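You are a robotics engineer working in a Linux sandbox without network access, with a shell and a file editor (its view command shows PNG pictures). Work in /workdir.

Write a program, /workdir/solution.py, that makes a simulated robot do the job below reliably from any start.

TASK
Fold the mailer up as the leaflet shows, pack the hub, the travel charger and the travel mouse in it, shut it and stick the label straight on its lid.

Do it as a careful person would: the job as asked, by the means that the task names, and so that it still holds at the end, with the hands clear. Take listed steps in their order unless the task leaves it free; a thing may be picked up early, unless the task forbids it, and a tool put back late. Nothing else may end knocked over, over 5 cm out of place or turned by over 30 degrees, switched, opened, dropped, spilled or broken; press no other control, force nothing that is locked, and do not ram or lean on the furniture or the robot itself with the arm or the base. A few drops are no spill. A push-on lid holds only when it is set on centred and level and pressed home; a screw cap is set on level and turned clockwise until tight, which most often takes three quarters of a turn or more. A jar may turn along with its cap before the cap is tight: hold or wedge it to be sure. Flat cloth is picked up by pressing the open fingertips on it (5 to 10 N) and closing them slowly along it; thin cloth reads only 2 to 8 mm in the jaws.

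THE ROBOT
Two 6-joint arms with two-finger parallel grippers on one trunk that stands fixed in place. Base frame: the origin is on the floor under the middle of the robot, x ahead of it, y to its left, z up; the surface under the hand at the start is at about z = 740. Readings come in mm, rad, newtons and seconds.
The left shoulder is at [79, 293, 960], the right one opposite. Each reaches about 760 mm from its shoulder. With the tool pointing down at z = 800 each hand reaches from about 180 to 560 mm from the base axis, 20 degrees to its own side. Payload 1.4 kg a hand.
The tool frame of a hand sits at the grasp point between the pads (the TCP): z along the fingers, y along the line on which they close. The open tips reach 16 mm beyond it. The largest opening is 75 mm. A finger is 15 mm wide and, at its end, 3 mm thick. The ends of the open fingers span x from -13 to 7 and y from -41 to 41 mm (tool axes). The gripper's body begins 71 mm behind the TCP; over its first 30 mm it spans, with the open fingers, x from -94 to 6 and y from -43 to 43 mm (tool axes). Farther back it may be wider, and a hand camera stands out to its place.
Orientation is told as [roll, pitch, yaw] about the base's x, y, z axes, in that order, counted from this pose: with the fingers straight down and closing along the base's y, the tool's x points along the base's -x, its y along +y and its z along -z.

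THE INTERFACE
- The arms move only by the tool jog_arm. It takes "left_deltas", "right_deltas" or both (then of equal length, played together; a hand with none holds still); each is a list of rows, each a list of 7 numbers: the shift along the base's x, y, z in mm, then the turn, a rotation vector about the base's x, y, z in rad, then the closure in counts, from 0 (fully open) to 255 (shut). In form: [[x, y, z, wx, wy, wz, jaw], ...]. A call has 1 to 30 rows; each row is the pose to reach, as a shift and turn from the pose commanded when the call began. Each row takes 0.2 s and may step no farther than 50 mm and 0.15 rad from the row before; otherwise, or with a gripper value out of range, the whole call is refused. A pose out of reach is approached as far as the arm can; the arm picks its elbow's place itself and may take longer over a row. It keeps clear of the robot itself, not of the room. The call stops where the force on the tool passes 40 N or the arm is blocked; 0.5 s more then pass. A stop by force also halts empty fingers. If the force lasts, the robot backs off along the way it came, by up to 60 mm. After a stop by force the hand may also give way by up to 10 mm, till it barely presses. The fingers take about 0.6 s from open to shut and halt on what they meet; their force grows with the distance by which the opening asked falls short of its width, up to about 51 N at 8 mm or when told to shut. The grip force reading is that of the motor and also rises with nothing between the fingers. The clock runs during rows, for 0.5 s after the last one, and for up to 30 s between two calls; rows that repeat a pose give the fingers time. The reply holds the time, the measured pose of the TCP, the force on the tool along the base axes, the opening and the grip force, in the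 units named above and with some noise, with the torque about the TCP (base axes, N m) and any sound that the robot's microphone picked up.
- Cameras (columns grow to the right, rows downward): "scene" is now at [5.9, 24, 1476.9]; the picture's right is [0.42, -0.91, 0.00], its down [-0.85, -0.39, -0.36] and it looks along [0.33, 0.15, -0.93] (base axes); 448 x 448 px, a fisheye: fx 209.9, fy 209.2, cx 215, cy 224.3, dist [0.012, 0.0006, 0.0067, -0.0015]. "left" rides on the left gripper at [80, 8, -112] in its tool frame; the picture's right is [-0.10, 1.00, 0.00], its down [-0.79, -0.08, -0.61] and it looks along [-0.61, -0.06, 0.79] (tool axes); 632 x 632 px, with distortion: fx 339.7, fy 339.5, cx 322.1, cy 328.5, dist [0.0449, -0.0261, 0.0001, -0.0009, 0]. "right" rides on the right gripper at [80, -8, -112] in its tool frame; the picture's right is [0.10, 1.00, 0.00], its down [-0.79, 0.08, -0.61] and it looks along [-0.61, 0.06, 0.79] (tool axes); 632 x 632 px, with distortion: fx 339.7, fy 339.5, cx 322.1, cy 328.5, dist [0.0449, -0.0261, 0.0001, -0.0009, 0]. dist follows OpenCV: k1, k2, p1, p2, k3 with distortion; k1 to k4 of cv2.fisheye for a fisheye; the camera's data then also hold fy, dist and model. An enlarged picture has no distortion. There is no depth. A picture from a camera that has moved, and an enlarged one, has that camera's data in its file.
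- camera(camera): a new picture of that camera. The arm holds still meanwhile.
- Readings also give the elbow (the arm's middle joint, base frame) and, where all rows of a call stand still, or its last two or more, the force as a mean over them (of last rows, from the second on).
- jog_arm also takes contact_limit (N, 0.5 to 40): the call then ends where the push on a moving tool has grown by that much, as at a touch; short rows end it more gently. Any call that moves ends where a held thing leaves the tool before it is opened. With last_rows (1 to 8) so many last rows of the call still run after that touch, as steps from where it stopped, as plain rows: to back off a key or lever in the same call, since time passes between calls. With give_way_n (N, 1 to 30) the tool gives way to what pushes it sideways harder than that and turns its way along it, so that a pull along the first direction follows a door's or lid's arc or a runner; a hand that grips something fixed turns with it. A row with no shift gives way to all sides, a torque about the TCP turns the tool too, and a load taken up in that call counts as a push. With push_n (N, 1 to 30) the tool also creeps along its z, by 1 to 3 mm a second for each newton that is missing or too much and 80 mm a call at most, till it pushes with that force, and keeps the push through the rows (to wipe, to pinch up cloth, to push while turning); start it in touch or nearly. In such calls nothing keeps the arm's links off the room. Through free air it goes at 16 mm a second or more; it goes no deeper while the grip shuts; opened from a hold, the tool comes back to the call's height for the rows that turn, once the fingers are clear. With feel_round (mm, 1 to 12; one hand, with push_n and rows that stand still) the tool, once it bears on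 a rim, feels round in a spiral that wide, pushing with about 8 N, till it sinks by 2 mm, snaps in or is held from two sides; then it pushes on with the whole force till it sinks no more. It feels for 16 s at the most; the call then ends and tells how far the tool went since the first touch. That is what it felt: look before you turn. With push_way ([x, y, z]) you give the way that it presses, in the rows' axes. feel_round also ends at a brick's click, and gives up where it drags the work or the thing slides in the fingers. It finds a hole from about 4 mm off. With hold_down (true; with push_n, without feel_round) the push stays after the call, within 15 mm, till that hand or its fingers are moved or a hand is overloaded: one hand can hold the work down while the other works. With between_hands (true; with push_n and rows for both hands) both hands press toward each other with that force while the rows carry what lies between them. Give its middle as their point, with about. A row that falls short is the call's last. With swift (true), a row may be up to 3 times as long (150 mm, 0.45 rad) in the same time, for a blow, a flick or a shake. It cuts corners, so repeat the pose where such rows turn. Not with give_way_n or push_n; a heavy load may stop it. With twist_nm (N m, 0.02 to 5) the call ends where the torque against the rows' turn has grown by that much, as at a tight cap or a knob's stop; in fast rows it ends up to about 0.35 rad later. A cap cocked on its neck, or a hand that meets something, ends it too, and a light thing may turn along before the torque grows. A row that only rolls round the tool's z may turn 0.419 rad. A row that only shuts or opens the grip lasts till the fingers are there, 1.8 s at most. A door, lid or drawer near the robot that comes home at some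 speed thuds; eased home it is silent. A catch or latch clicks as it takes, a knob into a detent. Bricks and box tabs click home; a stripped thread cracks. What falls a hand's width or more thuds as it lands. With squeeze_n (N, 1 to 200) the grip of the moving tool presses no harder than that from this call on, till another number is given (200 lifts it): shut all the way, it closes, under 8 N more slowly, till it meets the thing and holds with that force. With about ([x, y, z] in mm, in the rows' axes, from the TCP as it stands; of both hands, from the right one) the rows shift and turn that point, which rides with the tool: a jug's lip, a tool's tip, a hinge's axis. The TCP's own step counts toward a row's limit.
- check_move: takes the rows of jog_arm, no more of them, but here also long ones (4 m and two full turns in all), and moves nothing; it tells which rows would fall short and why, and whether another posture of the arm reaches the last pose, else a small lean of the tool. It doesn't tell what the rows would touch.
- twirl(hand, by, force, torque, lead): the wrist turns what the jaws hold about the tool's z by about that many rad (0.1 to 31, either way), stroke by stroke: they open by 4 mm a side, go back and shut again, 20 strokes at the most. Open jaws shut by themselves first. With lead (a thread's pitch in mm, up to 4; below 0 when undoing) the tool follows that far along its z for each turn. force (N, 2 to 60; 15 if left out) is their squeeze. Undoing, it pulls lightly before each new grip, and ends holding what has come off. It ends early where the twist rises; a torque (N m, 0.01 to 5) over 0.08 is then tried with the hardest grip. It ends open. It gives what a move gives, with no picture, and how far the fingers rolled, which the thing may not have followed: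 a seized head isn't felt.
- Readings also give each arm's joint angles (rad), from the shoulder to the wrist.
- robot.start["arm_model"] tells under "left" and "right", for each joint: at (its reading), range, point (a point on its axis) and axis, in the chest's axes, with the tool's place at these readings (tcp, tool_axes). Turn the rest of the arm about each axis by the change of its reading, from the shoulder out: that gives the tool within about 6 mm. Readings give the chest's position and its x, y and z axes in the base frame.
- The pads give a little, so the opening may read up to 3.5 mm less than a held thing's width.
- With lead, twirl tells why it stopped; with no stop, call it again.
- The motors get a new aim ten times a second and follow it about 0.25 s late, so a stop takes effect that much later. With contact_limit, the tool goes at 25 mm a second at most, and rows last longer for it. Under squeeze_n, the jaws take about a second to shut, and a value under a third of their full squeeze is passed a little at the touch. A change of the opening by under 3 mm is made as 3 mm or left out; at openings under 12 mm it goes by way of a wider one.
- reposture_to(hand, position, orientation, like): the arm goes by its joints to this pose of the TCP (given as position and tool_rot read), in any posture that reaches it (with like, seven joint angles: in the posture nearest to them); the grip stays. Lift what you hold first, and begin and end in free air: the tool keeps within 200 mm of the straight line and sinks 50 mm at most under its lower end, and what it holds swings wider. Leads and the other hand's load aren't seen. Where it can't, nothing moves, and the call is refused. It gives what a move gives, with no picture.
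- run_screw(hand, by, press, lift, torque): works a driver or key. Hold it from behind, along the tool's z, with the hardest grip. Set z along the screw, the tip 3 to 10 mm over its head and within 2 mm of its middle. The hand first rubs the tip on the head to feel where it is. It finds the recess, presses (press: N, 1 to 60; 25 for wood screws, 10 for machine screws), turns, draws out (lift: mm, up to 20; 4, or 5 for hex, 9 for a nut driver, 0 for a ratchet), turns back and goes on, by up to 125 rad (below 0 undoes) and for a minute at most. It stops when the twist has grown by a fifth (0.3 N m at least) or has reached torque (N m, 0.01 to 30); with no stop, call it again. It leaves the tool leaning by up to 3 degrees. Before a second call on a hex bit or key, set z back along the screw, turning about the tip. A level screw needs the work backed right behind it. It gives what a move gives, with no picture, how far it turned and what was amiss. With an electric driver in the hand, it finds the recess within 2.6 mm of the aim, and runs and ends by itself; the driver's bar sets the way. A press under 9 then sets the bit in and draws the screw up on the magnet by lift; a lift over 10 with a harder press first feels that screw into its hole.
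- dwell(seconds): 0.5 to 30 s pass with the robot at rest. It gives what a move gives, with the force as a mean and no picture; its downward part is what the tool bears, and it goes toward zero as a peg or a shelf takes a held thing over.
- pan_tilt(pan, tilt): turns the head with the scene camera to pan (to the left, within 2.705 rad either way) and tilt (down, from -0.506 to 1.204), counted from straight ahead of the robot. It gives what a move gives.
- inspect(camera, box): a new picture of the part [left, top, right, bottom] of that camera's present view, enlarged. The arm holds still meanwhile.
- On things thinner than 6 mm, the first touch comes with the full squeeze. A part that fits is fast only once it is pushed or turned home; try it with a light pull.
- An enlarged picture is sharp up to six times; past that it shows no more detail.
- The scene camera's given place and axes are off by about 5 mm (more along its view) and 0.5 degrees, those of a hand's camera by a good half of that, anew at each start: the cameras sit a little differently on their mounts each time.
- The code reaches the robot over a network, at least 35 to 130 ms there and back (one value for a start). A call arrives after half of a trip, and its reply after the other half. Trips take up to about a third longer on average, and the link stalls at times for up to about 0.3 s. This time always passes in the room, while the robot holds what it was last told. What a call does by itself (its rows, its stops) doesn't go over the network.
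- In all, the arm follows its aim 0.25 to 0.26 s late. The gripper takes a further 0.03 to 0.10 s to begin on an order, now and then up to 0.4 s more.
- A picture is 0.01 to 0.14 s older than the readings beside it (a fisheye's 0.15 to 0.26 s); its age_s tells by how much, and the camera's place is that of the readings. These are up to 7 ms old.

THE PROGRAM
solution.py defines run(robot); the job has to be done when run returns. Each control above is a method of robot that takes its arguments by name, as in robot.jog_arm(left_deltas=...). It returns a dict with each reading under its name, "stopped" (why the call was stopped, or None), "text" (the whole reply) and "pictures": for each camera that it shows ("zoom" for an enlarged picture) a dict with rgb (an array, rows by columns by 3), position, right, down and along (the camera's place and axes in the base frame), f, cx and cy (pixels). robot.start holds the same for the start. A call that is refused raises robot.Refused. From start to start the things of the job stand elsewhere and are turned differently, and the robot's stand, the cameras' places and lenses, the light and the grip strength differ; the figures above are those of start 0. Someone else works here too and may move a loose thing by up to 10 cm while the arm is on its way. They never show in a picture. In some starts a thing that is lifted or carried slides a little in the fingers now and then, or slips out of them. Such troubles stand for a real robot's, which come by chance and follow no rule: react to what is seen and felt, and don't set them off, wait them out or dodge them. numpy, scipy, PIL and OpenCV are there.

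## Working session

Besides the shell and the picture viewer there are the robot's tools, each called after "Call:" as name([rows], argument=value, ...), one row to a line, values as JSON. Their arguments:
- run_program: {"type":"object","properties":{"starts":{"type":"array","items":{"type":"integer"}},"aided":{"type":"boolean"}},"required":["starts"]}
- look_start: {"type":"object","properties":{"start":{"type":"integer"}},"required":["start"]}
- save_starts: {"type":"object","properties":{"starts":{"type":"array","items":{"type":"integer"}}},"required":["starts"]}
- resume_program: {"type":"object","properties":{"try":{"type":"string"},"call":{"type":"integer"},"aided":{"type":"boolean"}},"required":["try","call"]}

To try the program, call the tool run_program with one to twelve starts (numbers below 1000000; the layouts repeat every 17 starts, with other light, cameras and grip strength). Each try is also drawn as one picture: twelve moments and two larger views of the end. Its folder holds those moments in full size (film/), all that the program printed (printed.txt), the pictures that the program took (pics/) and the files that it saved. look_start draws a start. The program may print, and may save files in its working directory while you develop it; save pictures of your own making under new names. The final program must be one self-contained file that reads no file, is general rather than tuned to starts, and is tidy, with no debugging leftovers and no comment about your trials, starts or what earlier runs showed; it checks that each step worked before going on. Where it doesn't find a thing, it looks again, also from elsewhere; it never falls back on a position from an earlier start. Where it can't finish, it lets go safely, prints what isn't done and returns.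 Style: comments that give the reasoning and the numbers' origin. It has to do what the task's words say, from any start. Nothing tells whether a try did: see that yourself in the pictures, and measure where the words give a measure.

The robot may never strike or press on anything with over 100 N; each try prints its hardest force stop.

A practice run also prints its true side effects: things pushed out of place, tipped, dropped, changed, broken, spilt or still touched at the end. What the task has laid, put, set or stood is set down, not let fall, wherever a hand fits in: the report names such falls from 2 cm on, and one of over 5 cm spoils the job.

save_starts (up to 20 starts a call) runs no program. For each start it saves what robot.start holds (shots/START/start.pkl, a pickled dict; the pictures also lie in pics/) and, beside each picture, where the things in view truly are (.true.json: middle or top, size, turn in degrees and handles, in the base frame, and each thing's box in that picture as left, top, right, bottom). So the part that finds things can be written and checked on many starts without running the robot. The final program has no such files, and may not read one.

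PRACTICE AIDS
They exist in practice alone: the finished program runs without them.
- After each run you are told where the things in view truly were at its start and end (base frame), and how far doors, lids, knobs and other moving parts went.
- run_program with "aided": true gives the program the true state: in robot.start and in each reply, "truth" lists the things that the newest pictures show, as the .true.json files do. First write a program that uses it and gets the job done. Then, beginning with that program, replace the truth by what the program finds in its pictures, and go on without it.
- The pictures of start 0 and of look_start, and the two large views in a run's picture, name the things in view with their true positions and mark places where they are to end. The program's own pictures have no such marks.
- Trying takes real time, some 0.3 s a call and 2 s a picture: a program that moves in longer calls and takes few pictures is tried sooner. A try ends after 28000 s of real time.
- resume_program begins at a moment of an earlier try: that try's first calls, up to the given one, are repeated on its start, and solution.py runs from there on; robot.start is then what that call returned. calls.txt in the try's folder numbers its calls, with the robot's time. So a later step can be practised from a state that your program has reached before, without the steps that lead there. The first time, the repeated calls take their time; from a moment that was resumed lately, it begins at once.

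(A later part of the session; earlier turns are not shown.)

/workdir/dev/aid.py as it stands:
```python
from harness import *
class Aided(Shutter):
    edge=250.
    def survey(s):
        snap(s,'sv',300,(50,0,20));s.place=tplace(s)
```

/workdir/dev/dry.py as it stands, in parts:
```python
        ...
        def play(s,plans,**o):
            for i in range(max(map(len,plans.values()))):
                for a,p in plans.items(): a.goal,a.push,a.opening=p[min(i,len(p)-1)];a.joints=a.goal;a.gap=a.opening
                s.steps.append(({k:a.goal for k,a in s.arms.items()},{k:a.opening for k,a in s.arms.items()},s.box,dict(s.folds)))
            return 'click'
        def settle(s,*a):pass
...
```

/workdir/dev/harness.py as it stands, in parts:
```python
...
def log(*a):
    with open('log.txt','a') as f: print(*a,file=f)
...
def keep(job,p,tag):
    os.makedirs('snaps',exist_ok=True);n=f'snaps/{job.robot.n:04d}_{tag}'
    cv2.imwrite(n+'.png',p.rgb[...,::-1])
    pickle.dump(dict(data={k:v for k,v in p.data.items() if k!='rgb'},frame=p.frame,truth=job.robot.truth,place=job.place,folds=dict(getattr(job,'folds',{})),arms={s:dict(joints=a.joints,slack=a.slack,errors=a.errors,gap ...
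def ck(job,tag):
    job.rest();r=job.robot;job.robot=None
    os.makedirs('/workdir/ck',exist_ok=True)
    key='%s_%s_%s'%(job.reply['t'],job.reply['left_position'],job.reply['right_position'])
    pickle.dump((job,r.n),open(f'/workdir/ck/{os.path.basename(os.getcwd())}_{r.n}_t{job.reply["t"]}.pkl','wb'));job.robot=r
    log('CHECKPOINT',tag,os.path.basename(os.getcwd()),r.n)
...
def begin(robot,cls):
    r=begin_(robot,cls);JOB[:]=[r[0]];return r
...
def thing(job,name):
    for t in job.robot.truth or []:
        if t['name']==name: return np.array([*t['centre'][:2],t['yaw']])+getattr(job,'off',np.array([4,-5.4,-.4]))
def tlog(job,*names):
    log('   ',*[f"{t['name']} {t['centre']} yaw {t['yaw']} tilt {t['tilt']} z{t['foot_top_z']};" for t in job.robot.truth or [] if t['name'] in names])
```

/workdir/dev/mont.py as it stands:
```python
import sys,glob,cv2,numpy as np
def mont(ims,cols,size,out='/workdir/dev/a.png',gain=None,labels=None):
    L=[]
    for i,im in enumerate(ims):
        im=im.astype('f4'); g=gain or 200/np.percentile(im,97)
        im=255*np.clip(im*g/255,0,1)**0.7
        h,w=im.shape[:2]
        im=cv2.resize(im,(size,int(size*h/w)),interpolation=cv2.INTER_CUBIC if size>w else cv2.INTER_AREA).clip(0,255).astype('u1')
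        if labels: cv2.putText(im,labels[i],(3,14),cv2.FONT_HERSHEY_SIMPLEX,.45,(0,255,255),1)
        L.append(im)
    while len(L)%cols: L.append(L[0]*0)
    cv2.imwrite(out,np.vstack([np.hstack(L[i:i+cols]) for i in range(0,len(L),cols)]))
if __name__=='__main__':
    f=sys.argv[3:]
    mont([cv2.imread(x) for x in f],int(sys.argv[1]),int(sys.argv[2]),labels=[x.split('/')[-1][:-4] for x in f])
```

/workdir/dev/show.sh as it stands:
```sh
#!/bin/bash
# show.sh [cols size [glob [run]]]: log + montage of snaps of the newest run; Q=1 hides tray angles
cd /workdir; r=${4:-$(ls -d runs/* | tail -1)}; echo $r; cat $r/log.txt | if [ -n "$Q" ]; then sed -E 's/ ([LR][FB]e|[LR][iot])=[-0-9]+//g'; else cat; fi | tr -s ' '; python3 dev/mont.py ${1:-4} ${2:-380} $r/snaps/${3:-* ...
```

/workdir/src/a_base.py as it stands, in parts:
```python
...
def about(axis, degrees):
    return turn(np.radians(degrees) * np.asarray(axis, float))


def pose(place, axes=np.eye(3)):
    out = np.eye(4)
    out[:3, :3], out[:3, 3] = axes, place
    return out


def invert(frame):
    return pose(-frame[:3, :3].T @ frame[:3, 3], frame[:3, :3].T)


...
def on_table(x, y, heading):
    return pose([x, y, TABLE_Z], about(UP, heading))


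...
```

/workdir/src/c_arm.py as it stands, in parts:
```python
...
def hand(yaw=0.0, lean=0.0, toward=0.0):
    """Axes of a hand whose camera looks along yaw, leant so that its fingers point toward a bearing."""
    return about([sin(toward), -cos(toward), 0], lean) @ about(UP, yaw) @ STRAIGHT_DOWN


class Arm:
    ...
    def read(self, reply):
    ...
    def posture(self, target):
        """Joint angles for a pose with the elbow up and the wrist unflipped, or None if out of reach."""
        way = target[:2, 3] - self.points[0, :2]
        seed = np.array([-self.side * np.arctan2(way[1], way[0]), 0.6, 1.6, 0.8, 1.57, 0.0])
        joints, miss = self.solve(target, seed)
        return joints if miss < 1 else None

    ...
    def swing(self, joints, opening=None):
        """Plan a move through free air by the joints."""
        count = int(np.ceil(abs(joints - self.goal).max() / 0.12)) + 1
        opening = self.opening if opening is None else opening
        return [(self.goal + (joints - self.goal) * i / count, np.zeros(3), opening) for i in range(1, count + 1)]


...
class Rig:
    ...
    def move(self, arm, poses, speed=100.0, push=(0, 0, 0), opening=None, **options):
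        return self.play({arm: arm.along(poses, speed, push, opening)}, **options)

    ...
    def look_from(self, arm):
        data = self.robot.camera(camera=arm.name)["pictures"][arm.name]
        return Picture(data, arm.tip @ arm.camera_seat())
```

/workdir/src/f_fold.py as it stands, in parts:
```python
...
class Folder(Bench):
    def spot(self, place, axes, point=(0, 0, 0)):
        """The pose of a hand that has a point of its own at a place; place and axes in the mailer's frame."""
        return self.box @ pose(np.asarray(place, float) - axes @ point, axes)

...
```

Call:
resume_program(try="065_start1", call=323, aided=true)

```text
start 1: the program ran to its end; ended at 593 s after 24 calls; force stops 0; side effects: kit label is still touched; picture: runs/069_start1/film.png
truly, at the start (base frame, mm): mailer middle [419.0, 37.0, 741.0], turned -91.0 degrees; hub middle [558.0, 265.0, 748.0], turned -106.0 degrees; mailer inside top [423.0, 37.0, 743.0], turned -91.0 degrees; travel charger middle [346.0, -248.0, 751.0], turned -26.0 degrees; travel mouse middle [473.0, 427.0, 752.0], turned -119.0 degrees; label middle [657.0, -173.0, 815.0], turned -52.0 degrees; mailer right front ear middle [333.0, -86.0, 741.0], turned to -0.0 degrees (shut 90.0, open 0.0); mailer right wall top middle [416.0, -127.0, 741.0], turned to 0.0 degrees (shut 90.0, open 0.0); mailer right outer wall middle [417.0, -95.0, 741.0], turned to -0.0 degrees (shut 90.0, open 0.0); mailer right inner wall middle [416.0, -158.0, 741.0], turned to 0.0 degrees (shut 90.0, open 0.0); mailer left front ear middle [337.0, 163.0, 741.0], turned to -0.0 degrees (shut 90.0, open 0.0); mailer front wall middle [334.0, 39.0, 741.0], turned to 0.0 degrees (shut 90.0,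 open 0.0); mailer left outer wall middle [421.0, 169.0, 741.0], turned to -0.0 degrees (shut 90.0, open 0.0); mailer left wall top middle [421.0, 201.0, 741.0], turned to 0.0 degrees (shut 90.0, open 0.0); mailer left inner wall middle [421.0, 232.0, 741.0], turned to 0.0 degrees (shut 90.0, open 0.0); mailer right back ear middle [500.0, -89.0, 741.0], turned to 0.0 degrees (shut 90.0, open 0.0)
truly, at the end (base frame, mm): mailer middle [350.0, -11.0, 741.0], turned -87.0 degrees; hub middle [558.0, 265.0, 748.0], turned -106.0 degrees; travel charger middle [349.0, -255.0, 751.0], turned -3.0 degrees; travel mouse middle [473.0, 427.0, 752.0], turned -119.0 degrees; label middle [662.0, -165.0, 827.0], turned -57.0 degrees; label feeder middle [689.0, -144.0, 777.0], turned -57.0 degrees; mailer left wall top middle [345.0, 89.0, 799.0], turned to 80.5 degrees (shut 90.0, open 0.0); mailer left front ear middle [313.0, 87.0, 769.0], turned to 89.5 degrees (shut 90.0, open 0.0); mailer left outer wall middle [345.0, 92.0, 770.0], turned to 89.6 degrees (shut 90.0, open 0.0); mailer left inner wall middle [345.0, 85.0, 772.0], turned to 98.6 degrees (shut 90.0, open 0.0); mailer left lid wing middle [345.0, 81.0, 775.0], turned to 88.9 degrees (shut 90.0, open 0.0); mailer lid middle [350.0, -11.0, 796.0], turned to 91.1 degrees (shut 90.0, open 0.0); mailer front wall middle [293.0, -14.0, 770.0], turned to 89.1 degrees (shut 90.0, open 0.0); mailer tuck flap middle [296.0, -14.0, 769.0], turned to 88.5 degrees (shut 90.0, open 0.0); mailer back wall middle [406.0, -8.0, 770.0], turned to 91.3 degrees (shut 90.0, open 0.0); orange clip caddy middle [340.0, 450.0, 759.0], turned -84.0 degrees
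truly, parts that move: mailer right front ear turns from 90 (shut) to 0 (open) degrees: -0 at the start, -0 to -0 on the way, -0 at the end; mailer right wall top turns from 90 (shut) to 0 (open) degrees: 0 at the start, 0 to 81.1 on the way, 81.1 at the end; mailer right outer wall turns from 90 (shut) to 0 (open) degrees: -0 at the start, -0 to 89.6 on the way, 89.6 at the end; mailer right inner wall turns from 90 (shut) to 0 (open) degrees: 0 at the start, 0 to 98.1 on the way, 98.1 at the end; mailer left front ear turns from 90 (shut) to 0 (open) degrees: -0 at the start, -0 to 89.5 on the way, 89.5 at the end; mailer front wall turns from 90 (shut) to 0 (open) degrees: 0 at the start, 0 to 89.1 on the way, 89.1 at the end; mailer left outer wall turns from 90 (shut) to 0 (open) degrees: -0 at the start, -0 to 89.6 on the way, 89.6 at the end; mailer left wall top turns from 90 (shut) to 0 (open) degrees: 0 at the start, 0 to 80.5 on the way, 80.5 at the end
```

```bash
cd /workdir && Q=1 dev/show.sh 4 360 '*[tpl0-9]'
```

```text
runs/069_start1
RESUMED /workdir/ck/065_start1_323_t572.0.pkl 572.0
[324] sv: box 350,-11,741 h3 F=89 Lw=89 Rw=89 lid=91 tuck=88
 label [657.0, -165.0, 815.0] yaw -57.0 tilt 0 z[814.0, 816.0]; label feeder [688.0, -144.0, 777.0] yaw -57.0 tilt 0 z[740.0, 815.0];
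at [-29.7 -0.8 78.8] [ 0.2 0.6 -0.2] 21.1 0.0
 label [657.0, -165.0, 819.0] yaw -57.0 tilt 0 z[814.0, 823.0]; label feeder [688.0, -144.0, 777.0] yaw -57.0 tilt 0 z[740.0, 815.0];
shut [-30.4 -1. 77. ] [-0.1 -0.1 -0.1] 0.3 24.3
t: 581.6
left_position: [297.6, 201.3, 866.5]
left_tool_rot: [-0.447, -0.063, 0.009]
left_ft_force: [2.1, 0.4, 0.7]
left_mean force: [2.1, 0.04, -0.16]
left_moment: [-0.04, -0.01, 0.0]
left_opening: 0.0
left_grasp_force: 44.8
left_joint angles: [0.098, 0.108, 0.0, 2.246, 0.675, 1.133, 0.117]
left_elbow: [108.1, 295.0, 1221.9]
right_position: [614.4, -190.6, 827.6]
right_tool_rot: [-1.358, -0.042, 2.168]
right_ft_force: [0.4, -0.9, 0.0]
right_mean force: [-0.01, -0.16, -0.08]
right_moment: [0.01, -0.01, 0.18]
right_opening: 0.3
right_grasp_force: 24.3
right_joint angles: [0.134, 0.939, 0.0, 2.058, -1.187, 1.11, -1.635]
right_elbow: [291.0, -269.1, 1116.0]
left joints allow a turn about the tool's z of: [2.269, -2.094]
right joints allow a turn about the tool's z of: [3.665, -0.349]
chest position: [0.1, -0.1, 960.1]
chest axes: [[1.0, 0.0, 0.0], [0.0, 1.0, 0.0], [0.0, 0.0, 1.0]]
head pan, tilt: [0.0, 1.098]
CHECKPOINT pinched 069_start1 330
 label [657.0, -165.0, 819.0] yaw -57.0 tilt 0 z[814.0, 823.0]; label feeder [688.0, -144.0, 777.0] yaw -57.0 tilt 0 z[740.0, 815.0];
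shut [-30.5 -1.1 77. ] [0.4 0.5 0.5] 0.3 24.1
 label [657.0, -165.0, 819.0] yaw -57.0 tilt 0 z[814.0, 823.0]; label feeder [688.0, -144.0, 777.0] yaw -57.0 tilt 0 z[740.0, 815.0];
pull3 [-30.8 -1.5 76.5] [ 3.5 -1.2 1.4] 0.3 24.4
 label [657.0, -165.0, 819.0] yaw -57.0 tilt 0 z[814.0, 823.0]; label feeder [688.0, -144.0, 777.0] yaw -57.0 tilt 0 z[740.0, 815.0];
pull6 [-31.2 -2.4 76.8] [ 7.5 -3.6 -0.9] 0.3 24.9
 label [657.0, -165.0, 819.0] yaw -57.0 tilt 0 z[814.0, 823.0]; label feeder [688.0, -144.0, 777.0] yaw -57.0 tilt 0 z[740.0, 815.0];
pull10 [-32.5 -3.8 76.2] [10. -2.9 0.5] 0.5 24.4
 label [656.0, -165.0, 819.0] yaw -57.0 tilt 0 z[814.0, 823.0]; label feeder [687.0, -145.0, 777.0] yaw -57.0 tilt 0 z[740.0, 815.0];
pull14 [-33.6 -4.7 75.3] [11.9 -0.3 0.7] 0.3 24.6
 label [656.0, -165.0, 819.0] yaw -57.0 tilt 0 z[814.0, 823.0]; label feeder [687.0, -145.0, 777.0] yaw -57.0 tilt 0 z[740.0, 815.0];
tilt14 [-30.2 -0.6 78.6] [-9.9 4.2 -0.5] 0.5 24.7
 label [662.0, -165.0, 827.0] yaw -57.0 tilt 0 z[814.0, 839.0]; label feeder [689.0, -144.0, 777.0] yaw -57.0 tilt 0 z[740.0, 815.0];
tilt50 [-25.8 -0.7 86.7] [-2.9 2.1 -3. ] 0.5 24.6
EXC Stuck("the right hand can't reach [ 647. -179. 830.]") [('sol', 17), ('c_a', 225), ('c_a', 143)]
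[347] exc: box 350,-11,741 h3 B=91 F=89 Lw=89 lid=91 tuck=88
[347] exc: box 350,-11,741 h3 B=91 F=89 Lw=89 lid=91 tuck=88 | l off [-0.6 -2.1 0.4] F [ 2 -1 -1] g0.0 | r off [-0.7 -1.2 -0.3] F [-4 0 -3] g0.5
[array([-40.9, 209.6, 110.4]), array([ 277.7, -181.3, 86.7])]
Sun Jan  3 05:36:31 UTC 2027
```

View /workdir/dev/a.png

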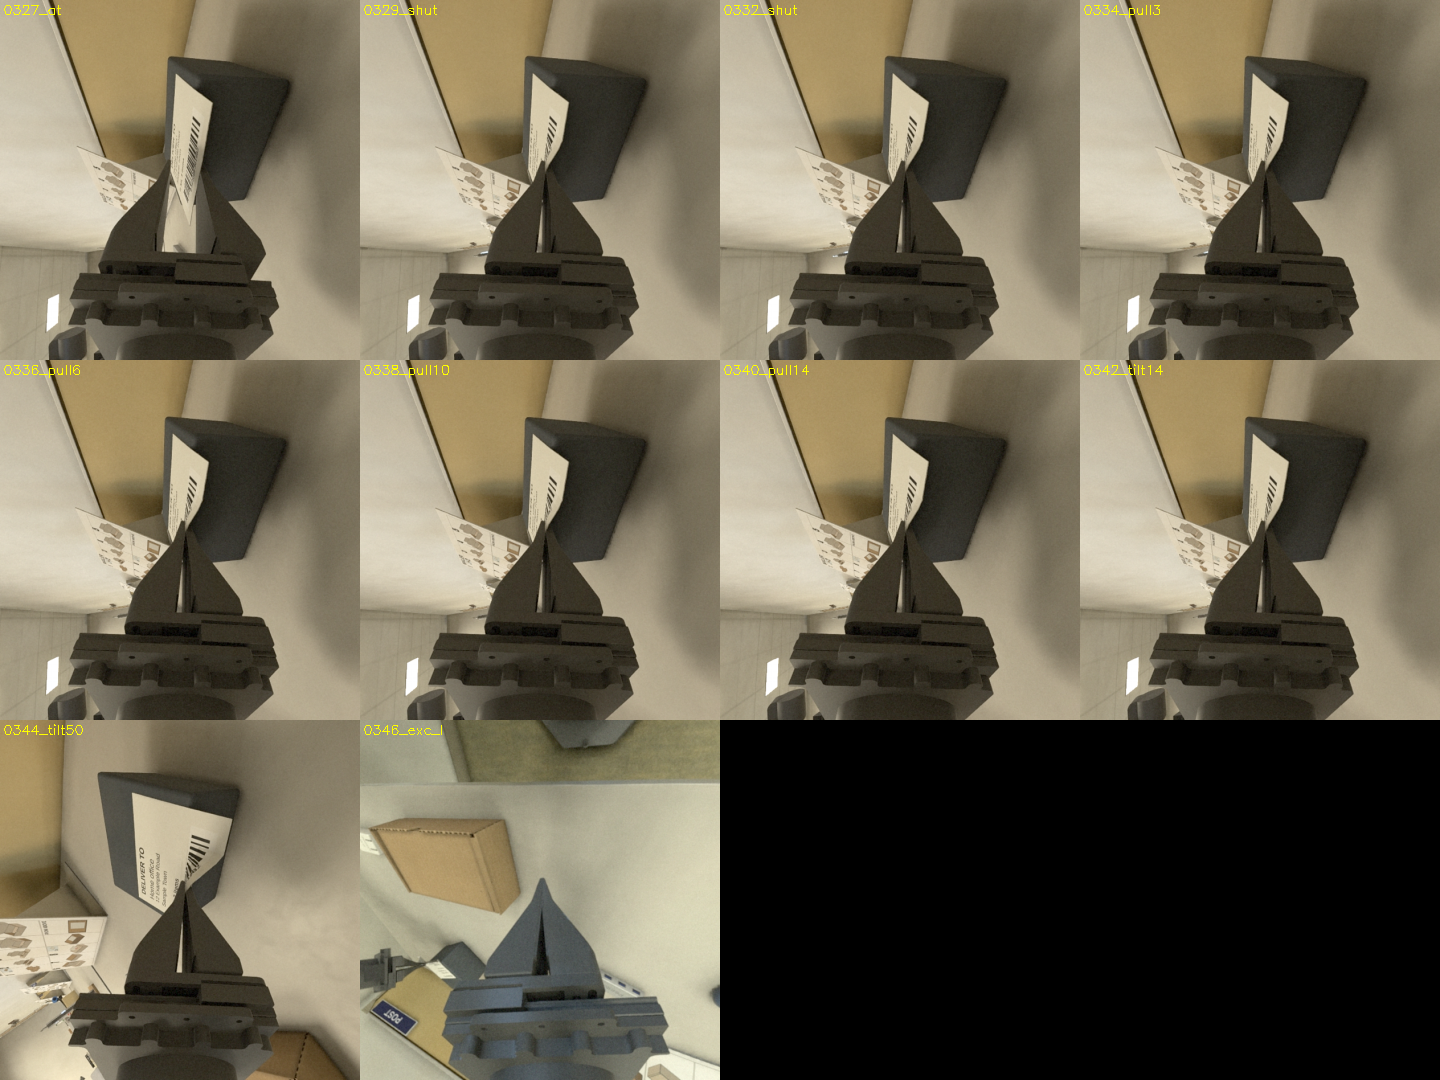

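```bash
cd /workdir && cat > solution.py <<'E'
import sys;sys.path.insert(0,'/workdir/dev')
from aid import *
@safe
def run(robot):
    j,fresh=begin(robot,Aided);L,R=j.arms[LEFT],j.arms[RIGHT]
    for a in (L,R):
        for k,v in dict(trim=np.zeros(3),push=np.zeros(3),slack=np.zeros(6)).items():
            if not hasattr(a,k): setattr(a,k,v)
    j.survey();l=thing(j,'label');F=on_table(*l[:2],l[2]+90)
    def see(t):
        keep(j,j.look_from(R),t);tlog(j,'label');p=(invert(F)@R.tip)[:3,3];log(t,p,R.force@F[:3,:3],R.gap)
    def at(tilt,r=14,y=0): return F@pose((-15-r*cos(tilt),y,75+r*sin(tilt)),hand(90,90-tilt,0))
    j.play({R:R.swing(R.posture(at(35,90)),22)})
    for y in (0,41):
        j.move(R,[at(25,70,y),at(14,45,y),at(14,15,y)],150,opening=22);j.settle(R)
        j.move(R,[at(14,15,y)]*2,opening=0,squeeze_n=7);see('shut')
        for t,f in [(30,4),(30,9),(62,3),(62,7),(62,11)]:
            j.move(R,[at(t,15,y)]*2,push=f*(UP*sin(t)-F[:3,0]*cos(t)));see(f'tilt{t}_{f}')
        j.move(R,[at(62,15,y)]*2,push=7*UP+6*F[:3,0]);see(f'peel')
        if np.linalg.norm((R.tip-R.aim)[:3,3])>9: break
        j.move(R,[at(14,15,y)]*3+[at(14,50,y)],opening=[0,22,22,22]);see('left')
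    ck(j,'x')
E
```

```text
(no output)
```

Call:
resume_program(try="008_start1", call=44, aided=true)

```text
start 1: the program ran to its end; ended at 112 s after 38 calls; force stops 0; side effects: kit label is still touched; picture: runs/070_start1/film.png
truly, at the start (base frame, mm): mailer middle [419.0, 37.0, 741.0], turned -91.0 degrees; hub middle [558.0, 265.0, 748.0], turned -106.0 degrees; mailer inside top [423.0, 37.0, 743.0], turned -91.0 degrees; travel charger middle [346.0, -248.0, 751.0], turned -26.0 degrees; travel mouse middle [473.0, 427.0, 752.0], turned -119.0 degrees; label middle [657.0, -173.0, 815.0], turned -52.0 degrees; mailer right front ear middle [333.0, -86.0, 741.0], turned to -0.0 degrees (shut 90.0, open 0.0); mailer right wall top middle [416.0, -127.0, 741.0], turned to 0.0 degrees (shut 90.0, open 0.0); mailer right outer wall middle [417.0, -95.0, 741.0], turned to -0.0 degrees (shut 90.0, open 0.0); mailer right inner wall middle [416.0, -158.0, 741.0], turned to 0.0 degrees (shut 90.0, open 0.0); mailer left front ear middle [337.0, 163.0, 741.0], turned to -0.0 degrees (shut 90.0, open 0.0); mailer front wall middle [334.0, 39.0, 741.0], turned to 0.0 degrees (shut 90.0, open 0.0); mailer left outer wall middle [421.0, 169.0, 741.0], turned to -0.0 degrees (shut 90.0, open 0.0); mailer left wall top middle [421.0, 201.0, 741.0], turned to 0.0 degrees (shut 90.0, open 0.0); mailer left inner wall middle [421.0, 232.0, 741.0], turned to 0.0 degrees (shut 90.0, open 0.0); mailer right back ear middle [500.0, -89.0, 741.0], turned to 0.0 degrees (shut 90.0, open 0.0)
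truly, at the end (base frame, mm): mailer middle [419.0, 37.0, 741.0], turned -91.0 degrees; hub middle [558.0, 265.0, 748.0], turned -106.0 degrees; mailer inside top [423.0, 37.0, 743.0], turned -91.0 degrees; travel charger middle [346.0, -248.0, 751.0], turned -26.0 degrees; travel mouse middle [473.0, 427.0, 752.0], turned -119.0 degrees; label middle [688.0, -157.0, 842.0], turned -53.0 degrees; label feeder middle [688.0, -148.0, 777.0], turned -52.0 degrees; mailer right lid wing middle [586.0, -78.0, 741.0], turned to 0.0 degrees (shut 90.0, open 0.0); mailer right back ear middle [500.0, -89.0, 741.0], turned to 0.0 degrees (shut 90.0, open 0.0); mailer tuck flap middle [667.0, 34.0, 741.0], turned to -0.0 degrees (shut 90.0, open 0.0); mailer lid middle [587.0, 35.0, 741.0], turned to -0.0 degrees (shut 90.0, open 0.0); mailer right wall top middle [416.0, -127.0, 741.0], turned to 0.0 degrees (shut 90.0, open 0.0); mailer right inner wall middle [416.0, -158.0, 741.0], turned to 0.0 degrees (shut 90.0, open 0.0); mailer back wall middle [504.0, 36.0, 741.0], turned to -0.0 degrees (shut 90.0, open 0.0); mailer right outer wall middle [417.0, -95.0, 741.0], turned to -0.0 degrees (shut 90.0, open 0.0); orange clip caddy middle [340.0, 450.0, 759.0], turned -84.0 degrees
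truly, parts that move: mailer right front ear turns from 90 (shut) to 0 (open) degrees: -0 at the start, -0 to -0 on the way, -0 at the end; mailer right wall top turns from 90 (shut) to 0 (open) degrees: 0 at the start, 0 to 0 on the way, 0 at the end; mailer right outer wall turns from 90 (shut) to 0 (open) degrees: -0 at the start, -0 to -0 on the way, -0 at the end; mailer right inner wall turns from 90 (shut) to 0 (open) degrees: 0 at the start, 0 to 0 on the way, 0 at the end; mailer left front ear turns from 90 (shut) to 0 (open) degrees: -0 at the start, -0 to -0 on the way, -0 at the end; mailer front wall turns from 90 (shut) to 0 (open) degrees: 0 at the start, 0 to 0 on the way, 0 at the end; mailer left outer wall turns from 90 (shut) to 0 (open) degrees: -0 at the start, -0 to -0 on the way, -0 at the end; mailer left wall top turns from 90 (shut) to 0 (open) degrees: 0 at the start, 0 to 0 on the way, 0 at the end
```

```bash
cd /workdir && Q=1 dev/show.sh 5 300 '*[tpl0-9]'
```

```text
runs/070_start1
RESUMED /workdir/ck/008_start1_44_t72.7.pkl 72.7
[45] sv: box 419,37,741 h-1 F~-0
 label [658.0, -172.0, 819.0] yaw -52.0 tilt 0 z[814.0, 823.0];
shut [-30.3 0.6 77.4] [-3.7 1.3 1.3] 0.5
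 label [659.0, -172.0, 822.0] yaw -52.0 tilt 0 z[814.0, 831.0];
tilt30_4 [-28.8 0.3 81.3] [-8.7 4.4 4.1] 0.5
 label [659.0, -172.0, 823.0] yaw -52.0 tilt 0 z[814.0, 831.0];
tilt30_9 [-30. -1.8 81.9] [-2. 0.9 0.1] 0.5
 label [664.0, -172.0, 828.0] yaw -52.0 tilt 0 z[814.0, 843.0];
tilt62_3 [-24.1 0. 89.3] [-2.7 2.5 -0.5] 0.5
 label [664.0, -172.0, 828.0] yaw -52.0 tilt 0 z[814.0, 843.0];
tilt62_7 [-24.5 -1.3 90. ] [ 2. -1.4 -0.3] 0.5
 label [664.0, -172.0, 828.0] yaw -52.0 tilt 0 z[814.0, 843.0];
tilt62_11 [-24.8 -2.7 91.4] [-1.5 1.4 -2.8] 0.5
 label [664.0, -172.0, 829.0] yaw -52.0 tilt 0 z[814.0, 843.0];
peel [-21.5 1.7 93.7] [-9.1 1.2 -4.6] 0.8
 label [658.0, -172.0, 815.0] yaw -52.0 tilt 0 z[814.0, 816.0];
left [-63.6 -0.9 81.8] [ 2.8 -1. -3.5] 21.6
 label [658.0, -171.0, 819.0] yaw -52.0 tilt 0 z[814.0, 823.0];
shut [-29.2 41. 77.3] [-0.7 0.2 0.3] 0.3
 label [660.0, -171.0, 823.0] yaw -52.0 tilt 0 z[814.0, 831.0];
tilt30_4 [-27.9 40.5 81.5] [-4.1 3. 0.7] 0.5
 label [660.0, -171.0, 823.0] yaw -52.0 tilt 0 z[814.0, 831.0];
tilt30_9 [-28.9 38.5 81.5] [-0.8 -0.1 -1.7] 0.5
 label [664.0, -171.0, 828.0] yaw -52.0 tilt 0 z[814.0, 843.0];
tilt62_3 [-22.9 41.2 89. ] [-2.9 2.3 -1. ] 0.5
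 label [665.0, -171.0, 829.0] yaw -52.0 tilt 2 z[814.0, 844.0];
tilt62_7 [-23. 39.9 91.3] [-2.5 2.2 -1.5] 0.5
 label [665.0, -171.0, 830.0] yaw -53.0 tilt 5 z[814.0, 846.0];
tilt62_11 [-23.4 38.6 93.8] [-2.9 0.7 0.1] 0.5
 label [688.0, -158.0, 841.0] yaw -53.0 tilt 30 z[815.0, 868.0];
peel [ 6.1 36.5 114.2] [-1.6 0.5 -0.7] 0.5
CHECKPOINT x 070_start1 82
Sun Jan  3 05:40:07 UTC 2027
```

View /workdir/dev/a.png

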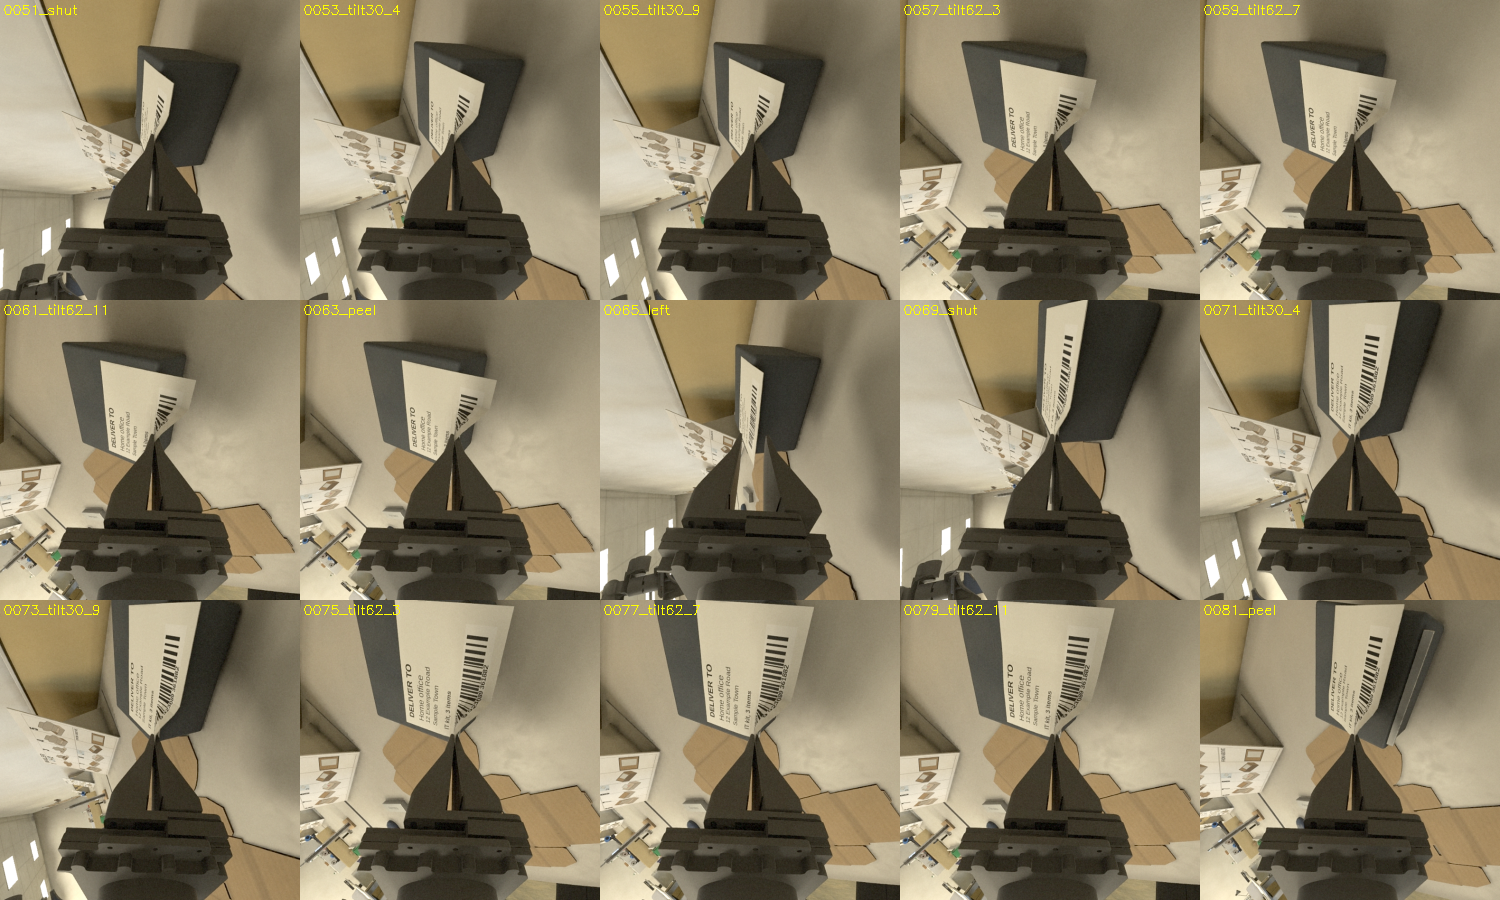

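```bash
cd /workdir
cat > solution.py <<'E'
import sys;sys.path.insert(0,'/workdir/dev')
from aid import *
@safe
def run(robot):
    j,fresh=begin(robot,Aided);L,R=j.arms[LEFT],j.arms[RIGHT]
    j.survey();l=thing(j,'label');F=on_table(*l[:2],l[2]+90)
    def see(t,F=F):
        keep(j,j.look_from(R),t);tlog(j,'label');p=(invert(F)@R.tip)[:3,3];log(t,p,(invert(F)@R.aim)[:3,3],R.force@F[:3,:3],R.gap)
    def at(tilt,r=14,y=41,up=0,fw=0): return F@pose((-15-r*cos(tilt)+fw,y,75+r*sin(tilt)+up),hand(90,90-tilt,0))
    j.move(R,[at(35,70),at(35,45),at(35,14,up=-4)],150,opening=26);j.settle(R);see('at')
    j.move(R,[at(35,15)],60,opening=8)
    j.move(R,[at(35,15)]*2,opening=0,squeeze_n=7);see('shut')
    for up,fw in [(8,2),(16,4),(26,8),(40,16),(60,25),(100,20)]:
        j.move(R,[at(35,15,up=up,fw=fw)],40);see(f'up{up}')
        if np.linalg.norm((R.tip-R.aim)[:3,3])>16: return
    ck(j,'peeled')
    def lay(tilt,z): return j.spot((-15-15*cos(tilt),41-21,58+15*sin(tilt)+z),hand(90,90-tilt,0))
    j.move(R,[lay(35,100)],150);see('over',j.box)
    ck(j,'over')
E
```

```text
(no output)
```

Call:
resume_program(try="065_start1", call=323, aided=true)

```text
start 1: the program ran to its end; ended at 597 s after 25 calls; force stops 0; side effects: none; picture: runs/071_start1/film.png
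truly, at the start (base frame, mm): mailer middle [419.0, 37.0, 741.0], turned -91.0 degrees; hub middle [558.0, 265.0, 748.0], turned -106.0 degrees; mailer inside top [423.0, 37.0, 743.0], turned -91.0 degrees; travel charger middle [346.0, -248.0, 751.0], turned -26.0 degrees; travel mouse middle [473.0, 427.0, 752.0], turned -119.0 degrees; label middle [657.0, -173.0, 815.0], turned -52.0 degrees; mailer right front ear middle [333.0, -86.0, 741.0], turned to -0.0 degrees (shut 90.0, open 0.0); mailer right wall top middle [416.0, -127.0, 741.0], turned to 0.0 degrees (shut 90.0, open 0.0); mailer right outer wall middle [417.0, -95.0, 741.0], turned to -0.0 degrees (shut 90.0, open 0.0); mailer right inner wall middle [416.0, -158.0, 741.0], turned to 0.0 degrees (shut 90.0, open 0.0); mailer left front ear middle [337.0, 163.0, 741.0], turned to -0.0 degrees (shut 90.0, open 0.0); mailer front wall middle [334.0, 39.0, 741.0], turned to 0.0 degrees (shut 90.0, open 0.0); mailer left outer wall middle [421.0, 169.0, 741.0], turned to -0.0 degrees (shut 90.0, open 0.0); mailer left wall top middle [421.0, 201.0, 741.0], turned to 0.0 degrees (shut 90.0, open 0.0); mailer left inner wall middle [421.0, 232.0, 741.0], turned to 0.0 degrees (shut 90.0, open 0.0); mailer right back ear middle [500.0, -89.0, 741.0], turned to 0.0 degrees (shut 90.0, open 0.0)
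truly, at the end (base frame, mm): mailer middle [350.0, -11.0, 741.0], turned -87.0 degrees; hub middle [558.0, 265.0, 748.0], turned -106.0 degrees; travel charger middle [349.0, -255.0, 751.0], turned -3.0 degrees; travel mouse middle [473.0, 427.0, 752.0], turned -119.0 degrees; label middle [668.0, -160.0, 815.0], turned -60.0 degrees; mailer lid middle [350.0, -11.0, 796.0], turned to 91.1 degrees (shut 90.0, open 0.0); mailer left wall top middle [345.0, 89.0, 799.0], turned to 80.5 degrees (shut 90.0, open 0.0); mailer front wall middle [293.0, -14.0, 770.0], turned to 89.1 degrees (shut 90.0, open 0.0); mailer tuck flap middle [296.0, -14.0, 769.0], turned to 88.5 degrees (shut 90.0, open 0.0); mailer left outer wall middle [345.0, 92.0, 770.0], turned to 89.6 degrees (shut 90.0, open 0.0); mailer left inner wall middle [345.0, 85.0, 772.0], turned to 98.6 degrees (shut 90.0, open 0.0); mailer left lid wing middle [345.0, 81.0, 775.0], turned to 88.9 degrees (shut 90.0, open 0.0); mailer right wall top middle [355.0, -111.0, 799.0], turned to 81.1 degrees (shut 90.0, open 0.0); mailer back wall middle [406.0, -8.0, 770.0], turned to 91.3 degrees (shut 90.0, open 0.0); mailer right lid wing middle [355.0, -103.0, 775.0], turned to 88.9 degrees (shut 90.0, open 0.0); mailer right inner wall middle [355.0, -107.0, 772.0], turned to 98.1 degrees (shut 90.0, open 0.0)
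truly, parts that move: mailer right front ear turns from 90 (shut) to 0 (open) degrees: -0 at the start, -0 to -0 on the way, -0 at the end; mailer right wall top turns from 90 (shut) to 0 (open) degrees: 0 at the start, 0 to 81.1 on the way, 81.1 at the end; mailer right outer wall turns from 90 (shut) to 0 (open) degrees: -0 at the start, -0 to 89.6 on the way, 89.6 at the end; mailer right inner wall turns from 90 (shut) to 0 (open) degrees: 0 at the start, 0 to 98.1 on the way, 98.1 at the end; mailer left front ear turns from 90 (shut) to 0 (open) degrees: -0 at the start, -0 to -0 on the way, -0 at the end; mailer front wall turns from 90 (shut) to 0 (open) degrees: 0 at the start, 0 to 89.1 on the way, 89.1 at the end; mailer left outer wall turns from 90 (shut) to 0 (open) degrees: -0 at the start, -0 to 89.6 on the way, 89.6 at the end; mailer left wall top turns from 90 (shut) to 0 (open) degrees: 0 at the start, 0 to 80.5 on the way, 80.5 at the end
```

```bash
cd /workdir && Q=1 dev/show.sh 5 300 '*[tplr0-9]'
```

```text
runs/071_start1
RESUMED /workdir/ck/065_start1_323_t572.0.pkl 572.0
[324] sv: box 350,-11,741 h3 F=89 Lw=89 Rw=89 lid=91 tuck=88
 label [666.0, -161.0, 814.0] yaw -60.0 tilt 0 z[812.0, 816.0];
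at [-26.2 40. 80.6] [-26.5 41. 79. ] [-20.1 6.4 17.8] 26.8
 label [668.0, -160.0, 815.0] yaw -60.0 tilt 0 z[813.0, 816.0];
shut [-31.2 40.6 74. ] [-27.3 41. 83.6] [-4.2 1.4 2.6] 0.0
 label [668.0, -160.0, 815.0] yaw -60.0 tilt 0 z[814.0, 816.0];
up8 [-29.3 39.9 79.6] [-25.3 41. 91.6] [-0.1 1.2 -1.7] 0.0
 label [668.0, -160.0, 815.0] yaw -60.0 tilt 0 z[814.0, 816.0];
up16 [-25.7 40. 89.7] [-23.3 41. 99.6] [-0. -0.4 -1.7] 0.0
 label [668.0, -160.0, 815.0] yaw -60.0 tilt 0 z[814.0, 816.0];
up26 [-21.1 40.3 100.8] [-19.3 41. 109.6] [ 0.3 -0.7 -1.8] 0.0
 label [668.0, -160.0, 815.0] yaw -60.0 tilt 0 z[814.0, 816.0];
up40 [-14. 40.6 114.5] [-11.3 41. 123.6] [-0.6 0.5 -2. ] 0.0
 label [668.0, -160.0, 815.0] yaw -60.0 tilt 0 z[814.0, 816.0];
up60 [ -3.9 40.9 134.2] [ -2.3 41. 143.6] [-1.3 0.4 -1.5] 0.0
 label [668.0, -160.0, 815.0] yaw -60.0 tilt 0 z[814.0, 816.0];
up100 [ -8.4 43.9 174.5] [ -7.3 41. 183.6] [-0.1 -1. -1.1] 0.0
CHECKPOINT peeled 071_start1 345
 label [668.0, -160.0, 815.0] yaw -60.0 tilt 0 z[814.0, 816.0];
over [-29.3 19.2 159.5] [-27.3 20. 166.6] [ 0.3 -3.5 0.4] 0.0
CHECKPOINT over 071_start1 348
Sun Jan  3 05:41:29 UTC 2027
```

View /workdir/dev/a.png

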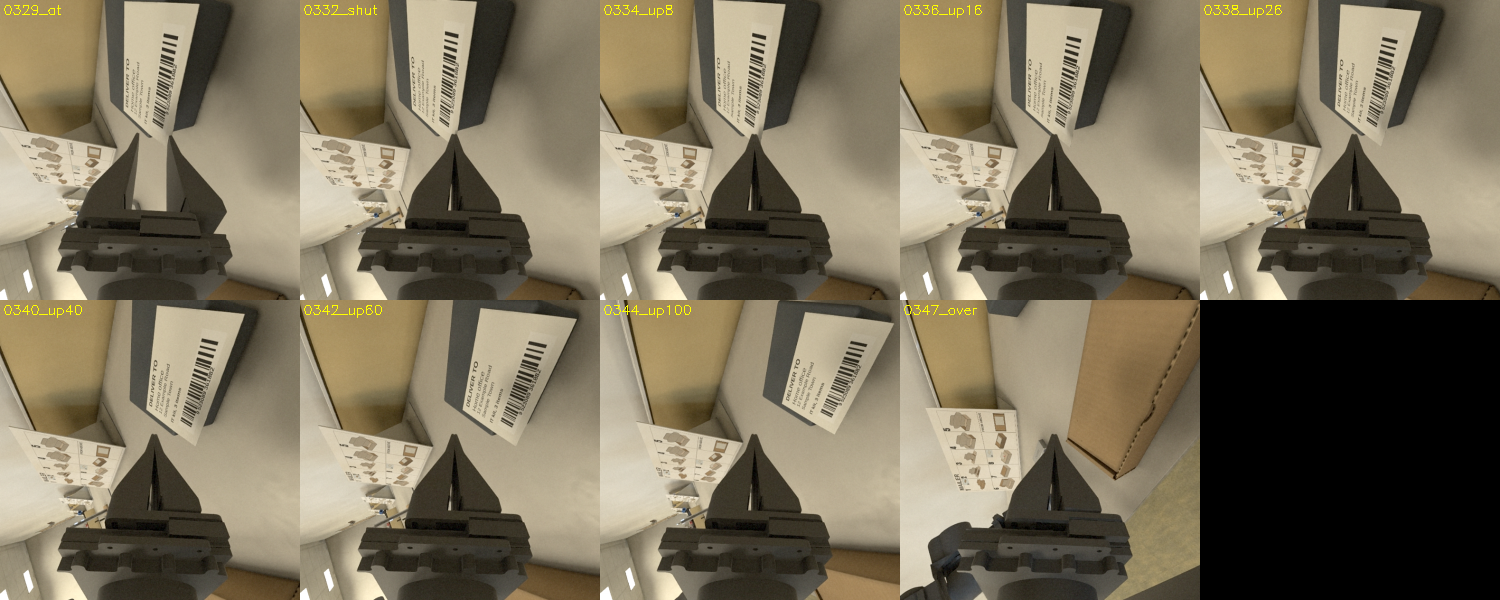

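```bash
cd /workdir && python3 - <<'E'
s=open('solution.py').read()
s=s.replace("""    j.move(R,[at(35,70),at(35,45),at(35,14,up=-4)],150,opening=26);j.settle(R);see('at')
    j.move(R,[at(35,15)],60,opening=8)
""","""    def low(x,z,g): return F@pose((x+g/2*sin(35),41,z+g/2*cos(35)),hand(90,55,0))
    j.move(R,[low(-80,110,26),low(-62,66,26)],150,opening=26);j.settle(R)
    j.move(R,[low(-38,66,26),low(-33,77,20),low(-28,83,6)],40,opening=[26,20,6]);see('at')
""")
open('solution.py','w').write(s)
E
```

```text
(no output)
```

Call:
resume_program(try="065_start1", call=323, aided=true)

```text
start 1: the program ran to its end; ended at 588 s after 15 calls; force stops 0; side effects: kit label is still touched; picture: runs/072_start1/film.png
truly, at the start (base frame, mm): mailer middle [419.0, 37.0, 741.0], turned -91.0 degrees; hub middle [558.0, 265.0, 748.0], turned -106.0 degrees; mailer inside top [423.0, 37.0, 743.0], turned -91.0 degrees; travel charger middle [346.0, -248.0, 751.0], turned -26.0 degrees; travel mouse middle [473.0, 427.0, 752.0], turned -119.0 degrees; label middle [657.0, -173.0, 815.0], turned -52.0 degrees; mailer right front ear middle [333.0, -86.0, 741.0], turned to -0.0 degrees (shut 90.0, open 0.0); mailer right wall top middle [416.0, -127.0, 741.0], turned to 0.0 degrees (shut 90.0, open 0.0); mailer right outer wall middle [417.0, -95.0, 741.0], turned to -0.0 degrees (shut 90.0, open 0.0); mailer right inner wall middle [416.0, -158.0, 741.0], turned to 0.0 degrees (shut 90.0, open 0.0); mailer left front ear middle [337.0, 163.0, 741.0], turned to -0.0 degrees (shut 90.0, open 0.0); mailer front wall middle [334.0, 39.0, 741.0], turned to 0.0 degrees (shut 90.0, open 0.0); mailer left outer wall middle [421.0, 169.0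, 741.0], turned to -0.0 degrees (shut 90.0, open 0.0); mailer left wall top middle [421.0, 201.0, 741.0], turned to 0.0 degrees (shut 90.0, open 0.0); mailer left inner wall middle [421.0, 232.0, 741.0], turned to 0.0 degrees (shut 90.0, open 0.0); mailer right back ear middle [500.0, -89.0, 741.0], turned to 0.0 degrees (shut 90.0, open 0.0)
truly, at the end (base frame, mm): mailer middle [350.0, -11.0, 741.0], turned -87.0 degrees; hub middle [558.0, 265.0, 748.0], turned -106.0 degrees; travel charger middle [349.0, -255.0, 751.0], turned -3.0 degrees; travel mouse middle [473.0, 427.0, 752.0], turned -119.0 degrees; label middle [657.0, -165.0, 829.0], turned -57.0 degrees; label feeder middle [685.0, -145.0, 777.0], turned -57.0 degrees; mailer left wall top middle [345.0, 89.0, 799.0], turned to 80.5 degrees (shut 90.0, open 0.0); mailer left outer wall middle [345.0, 92.0, 770.0], turned to 89.6 degrees (shut 90.0, open 0.0); mailer left inner wall middle [345.0, 85.0, 772.0], turned to 98.6 degrees (shut 90.0, open 0.0); mailer left lid wing middle [345.0, 81.0, 775.0], turned to 88.9 degrees (shut 90.0, open 0.0); mailer lid middle [350.0, -11.0, 796.0], turned to 91.1 degrees (shut 90.0, open 0.0); mailer front wall middle [293.0, -14.0, 770.0], turned to 89.1 degrees (shut 90.0, open 0.0); mailer tuck flap middle [296.0, -14.0, 769.0], turned to 88.5 degrees (shut 90.0, open 0.0); mailer right wall top middle [355.0, -111.0, 799.0], turned to 81.1 degrees (shut 90.0, open 0.0); mailer back wall middle [406.0, -8.0, 770.0], turned to 91.3 degrees (shut 90.0, open 0.0); mailer right outer wall middle [355.0, -114.0, 770.0], turned to 89.6 degrees (shut 90.0, open 0.0)
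truly, parts that move: mailer right front ear turns from 90 (shut) to 0 (open) degrees: -0 at the start, -0 to -0 on the way, -0 at the end; mailer right wall top turns from 90 (shut) to 0 (open) degrees: 0 at the start, 0 to 81.1 on the way, 81.1 at the end; mailer right outer wall turns from 90 (shut) to 0 (open) degrees: -0 at the start, -0 to 89.6 on the way, 89.6 at the end; mailer right inner wall turns from 90 (shut) to 0 (open) degrees: 0 at the start, 0 to 98.1 on the way, 98.1 at the end; mailer left front ear turns from 90 (shut) to 0 (open) degrees: -0 at the start, -0 to -0 on the way, -0 at the end; mailer front wall turns from 90 (shut) to 0 (open) degrees: 0 at the start, 0 to 89.1 on the way, 89.1 at the end; mailer left outer wall turns from 90 (shut) to 0 (open) degrees: -0 at the start, -0 to 89.6 on the way, 89.6 at the end; mailer left wall top turns from 90 (shut) to 0 (open) degrees: 0 at the start, 0 to 80.5 on the way, 80.5 at the end
```

```bash
cd /workdir && Q=1 dev/show.sh 5 300 '*[tplr0-9]'
```

```text
runs/072_start1
RESUMED /workdir/ck/065_start1_323_t572.0.pkl 572.0
[324] sv: box 350,-11,741 h3 F=89 Lw=89 Rw=89 lid=91 tuck=88
 label [659.0, -165.0, 823.0] yaw -57.0 tilt 0 z[814.0, 832.0];
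at [-27.3 41.3 84. ] [-26.3 41. 85.5] [-1.5 0.4 -0.3] 6.2
 label [659.0, -164.0, 824.0] yaw -57.0 tilt 0 z[814.0, 833.0];
shut [-28.1 41.8 82.9] [-27.3 41. 83.6] [ 1.9 -0.5 -1.1] 0.3
 label [658.0, -165.0, 824.0] yaw -57.0 tilt 0 z[814.0, 834.0];
up8 [-29.2 41.8 84.2] [-25.3 41. 91.6] [ 3.2 -1.8 -4.5] 0.3
 label [657.0, -165.0, 826.0] yaw -57.0 tilt 7 z[814.0, 839.0];
up16 [-30.2 42.4 88.6] [-23.3 41. 99.6] [-0.4 -0.2 -1.9] 0.3
 label [657.0, -165.0, 829.0] yaw -57.0 tilt 15 z[814.0, 844.0];
up26 [-29.7 41.9 93.7] [-19.3 41. 109.6] [-4.2 0.5 -1.5] 0.3
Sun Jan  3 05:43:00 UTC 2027
```

View /workdir/dev/a.png

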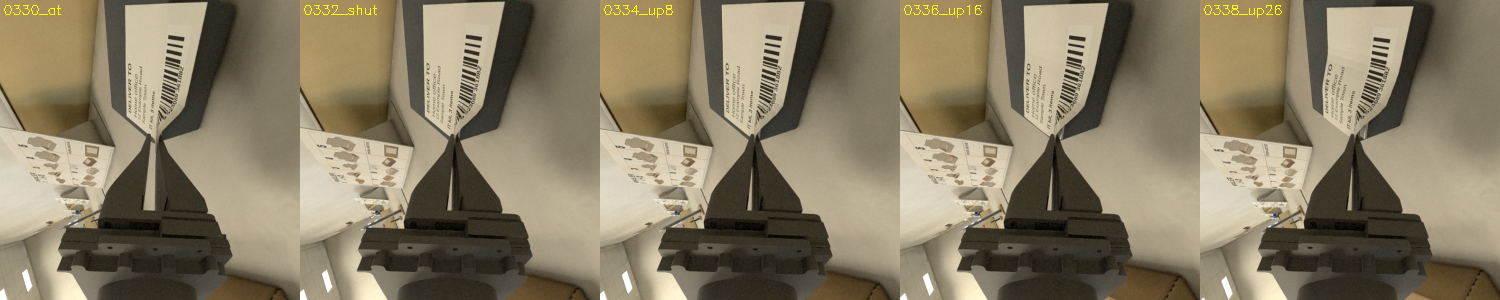

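```bash
cd /workdir && python3 - <<'E'
s=open('solution.py').read()
a=s.index("    for up,fw in");b=s.index("    ck(j,'peeled')")
s=s[:a]+"""    ck(j,'pinched')
    for up,fw,y,roll in [(8,2,41,10),(18,5,38,20),(30,8,32,28),(42,10,24,35),(56,12,15,40),(75,12,5,40),(110,10,0,20)]:
        P=invert(F)@at(35,15,y,up,fw)
        j.move(R,[F@pose(P[:3,3],about([1,0,0],roll*.5)@P[:3,:3])],40);see(f'up{up}')
        if np.linalg.norm((R.tip-R.aim)[:3,3])>30: return
"""+s[b:]
open('solution.py','w').write(s)
E
```

```text
(no output)
```

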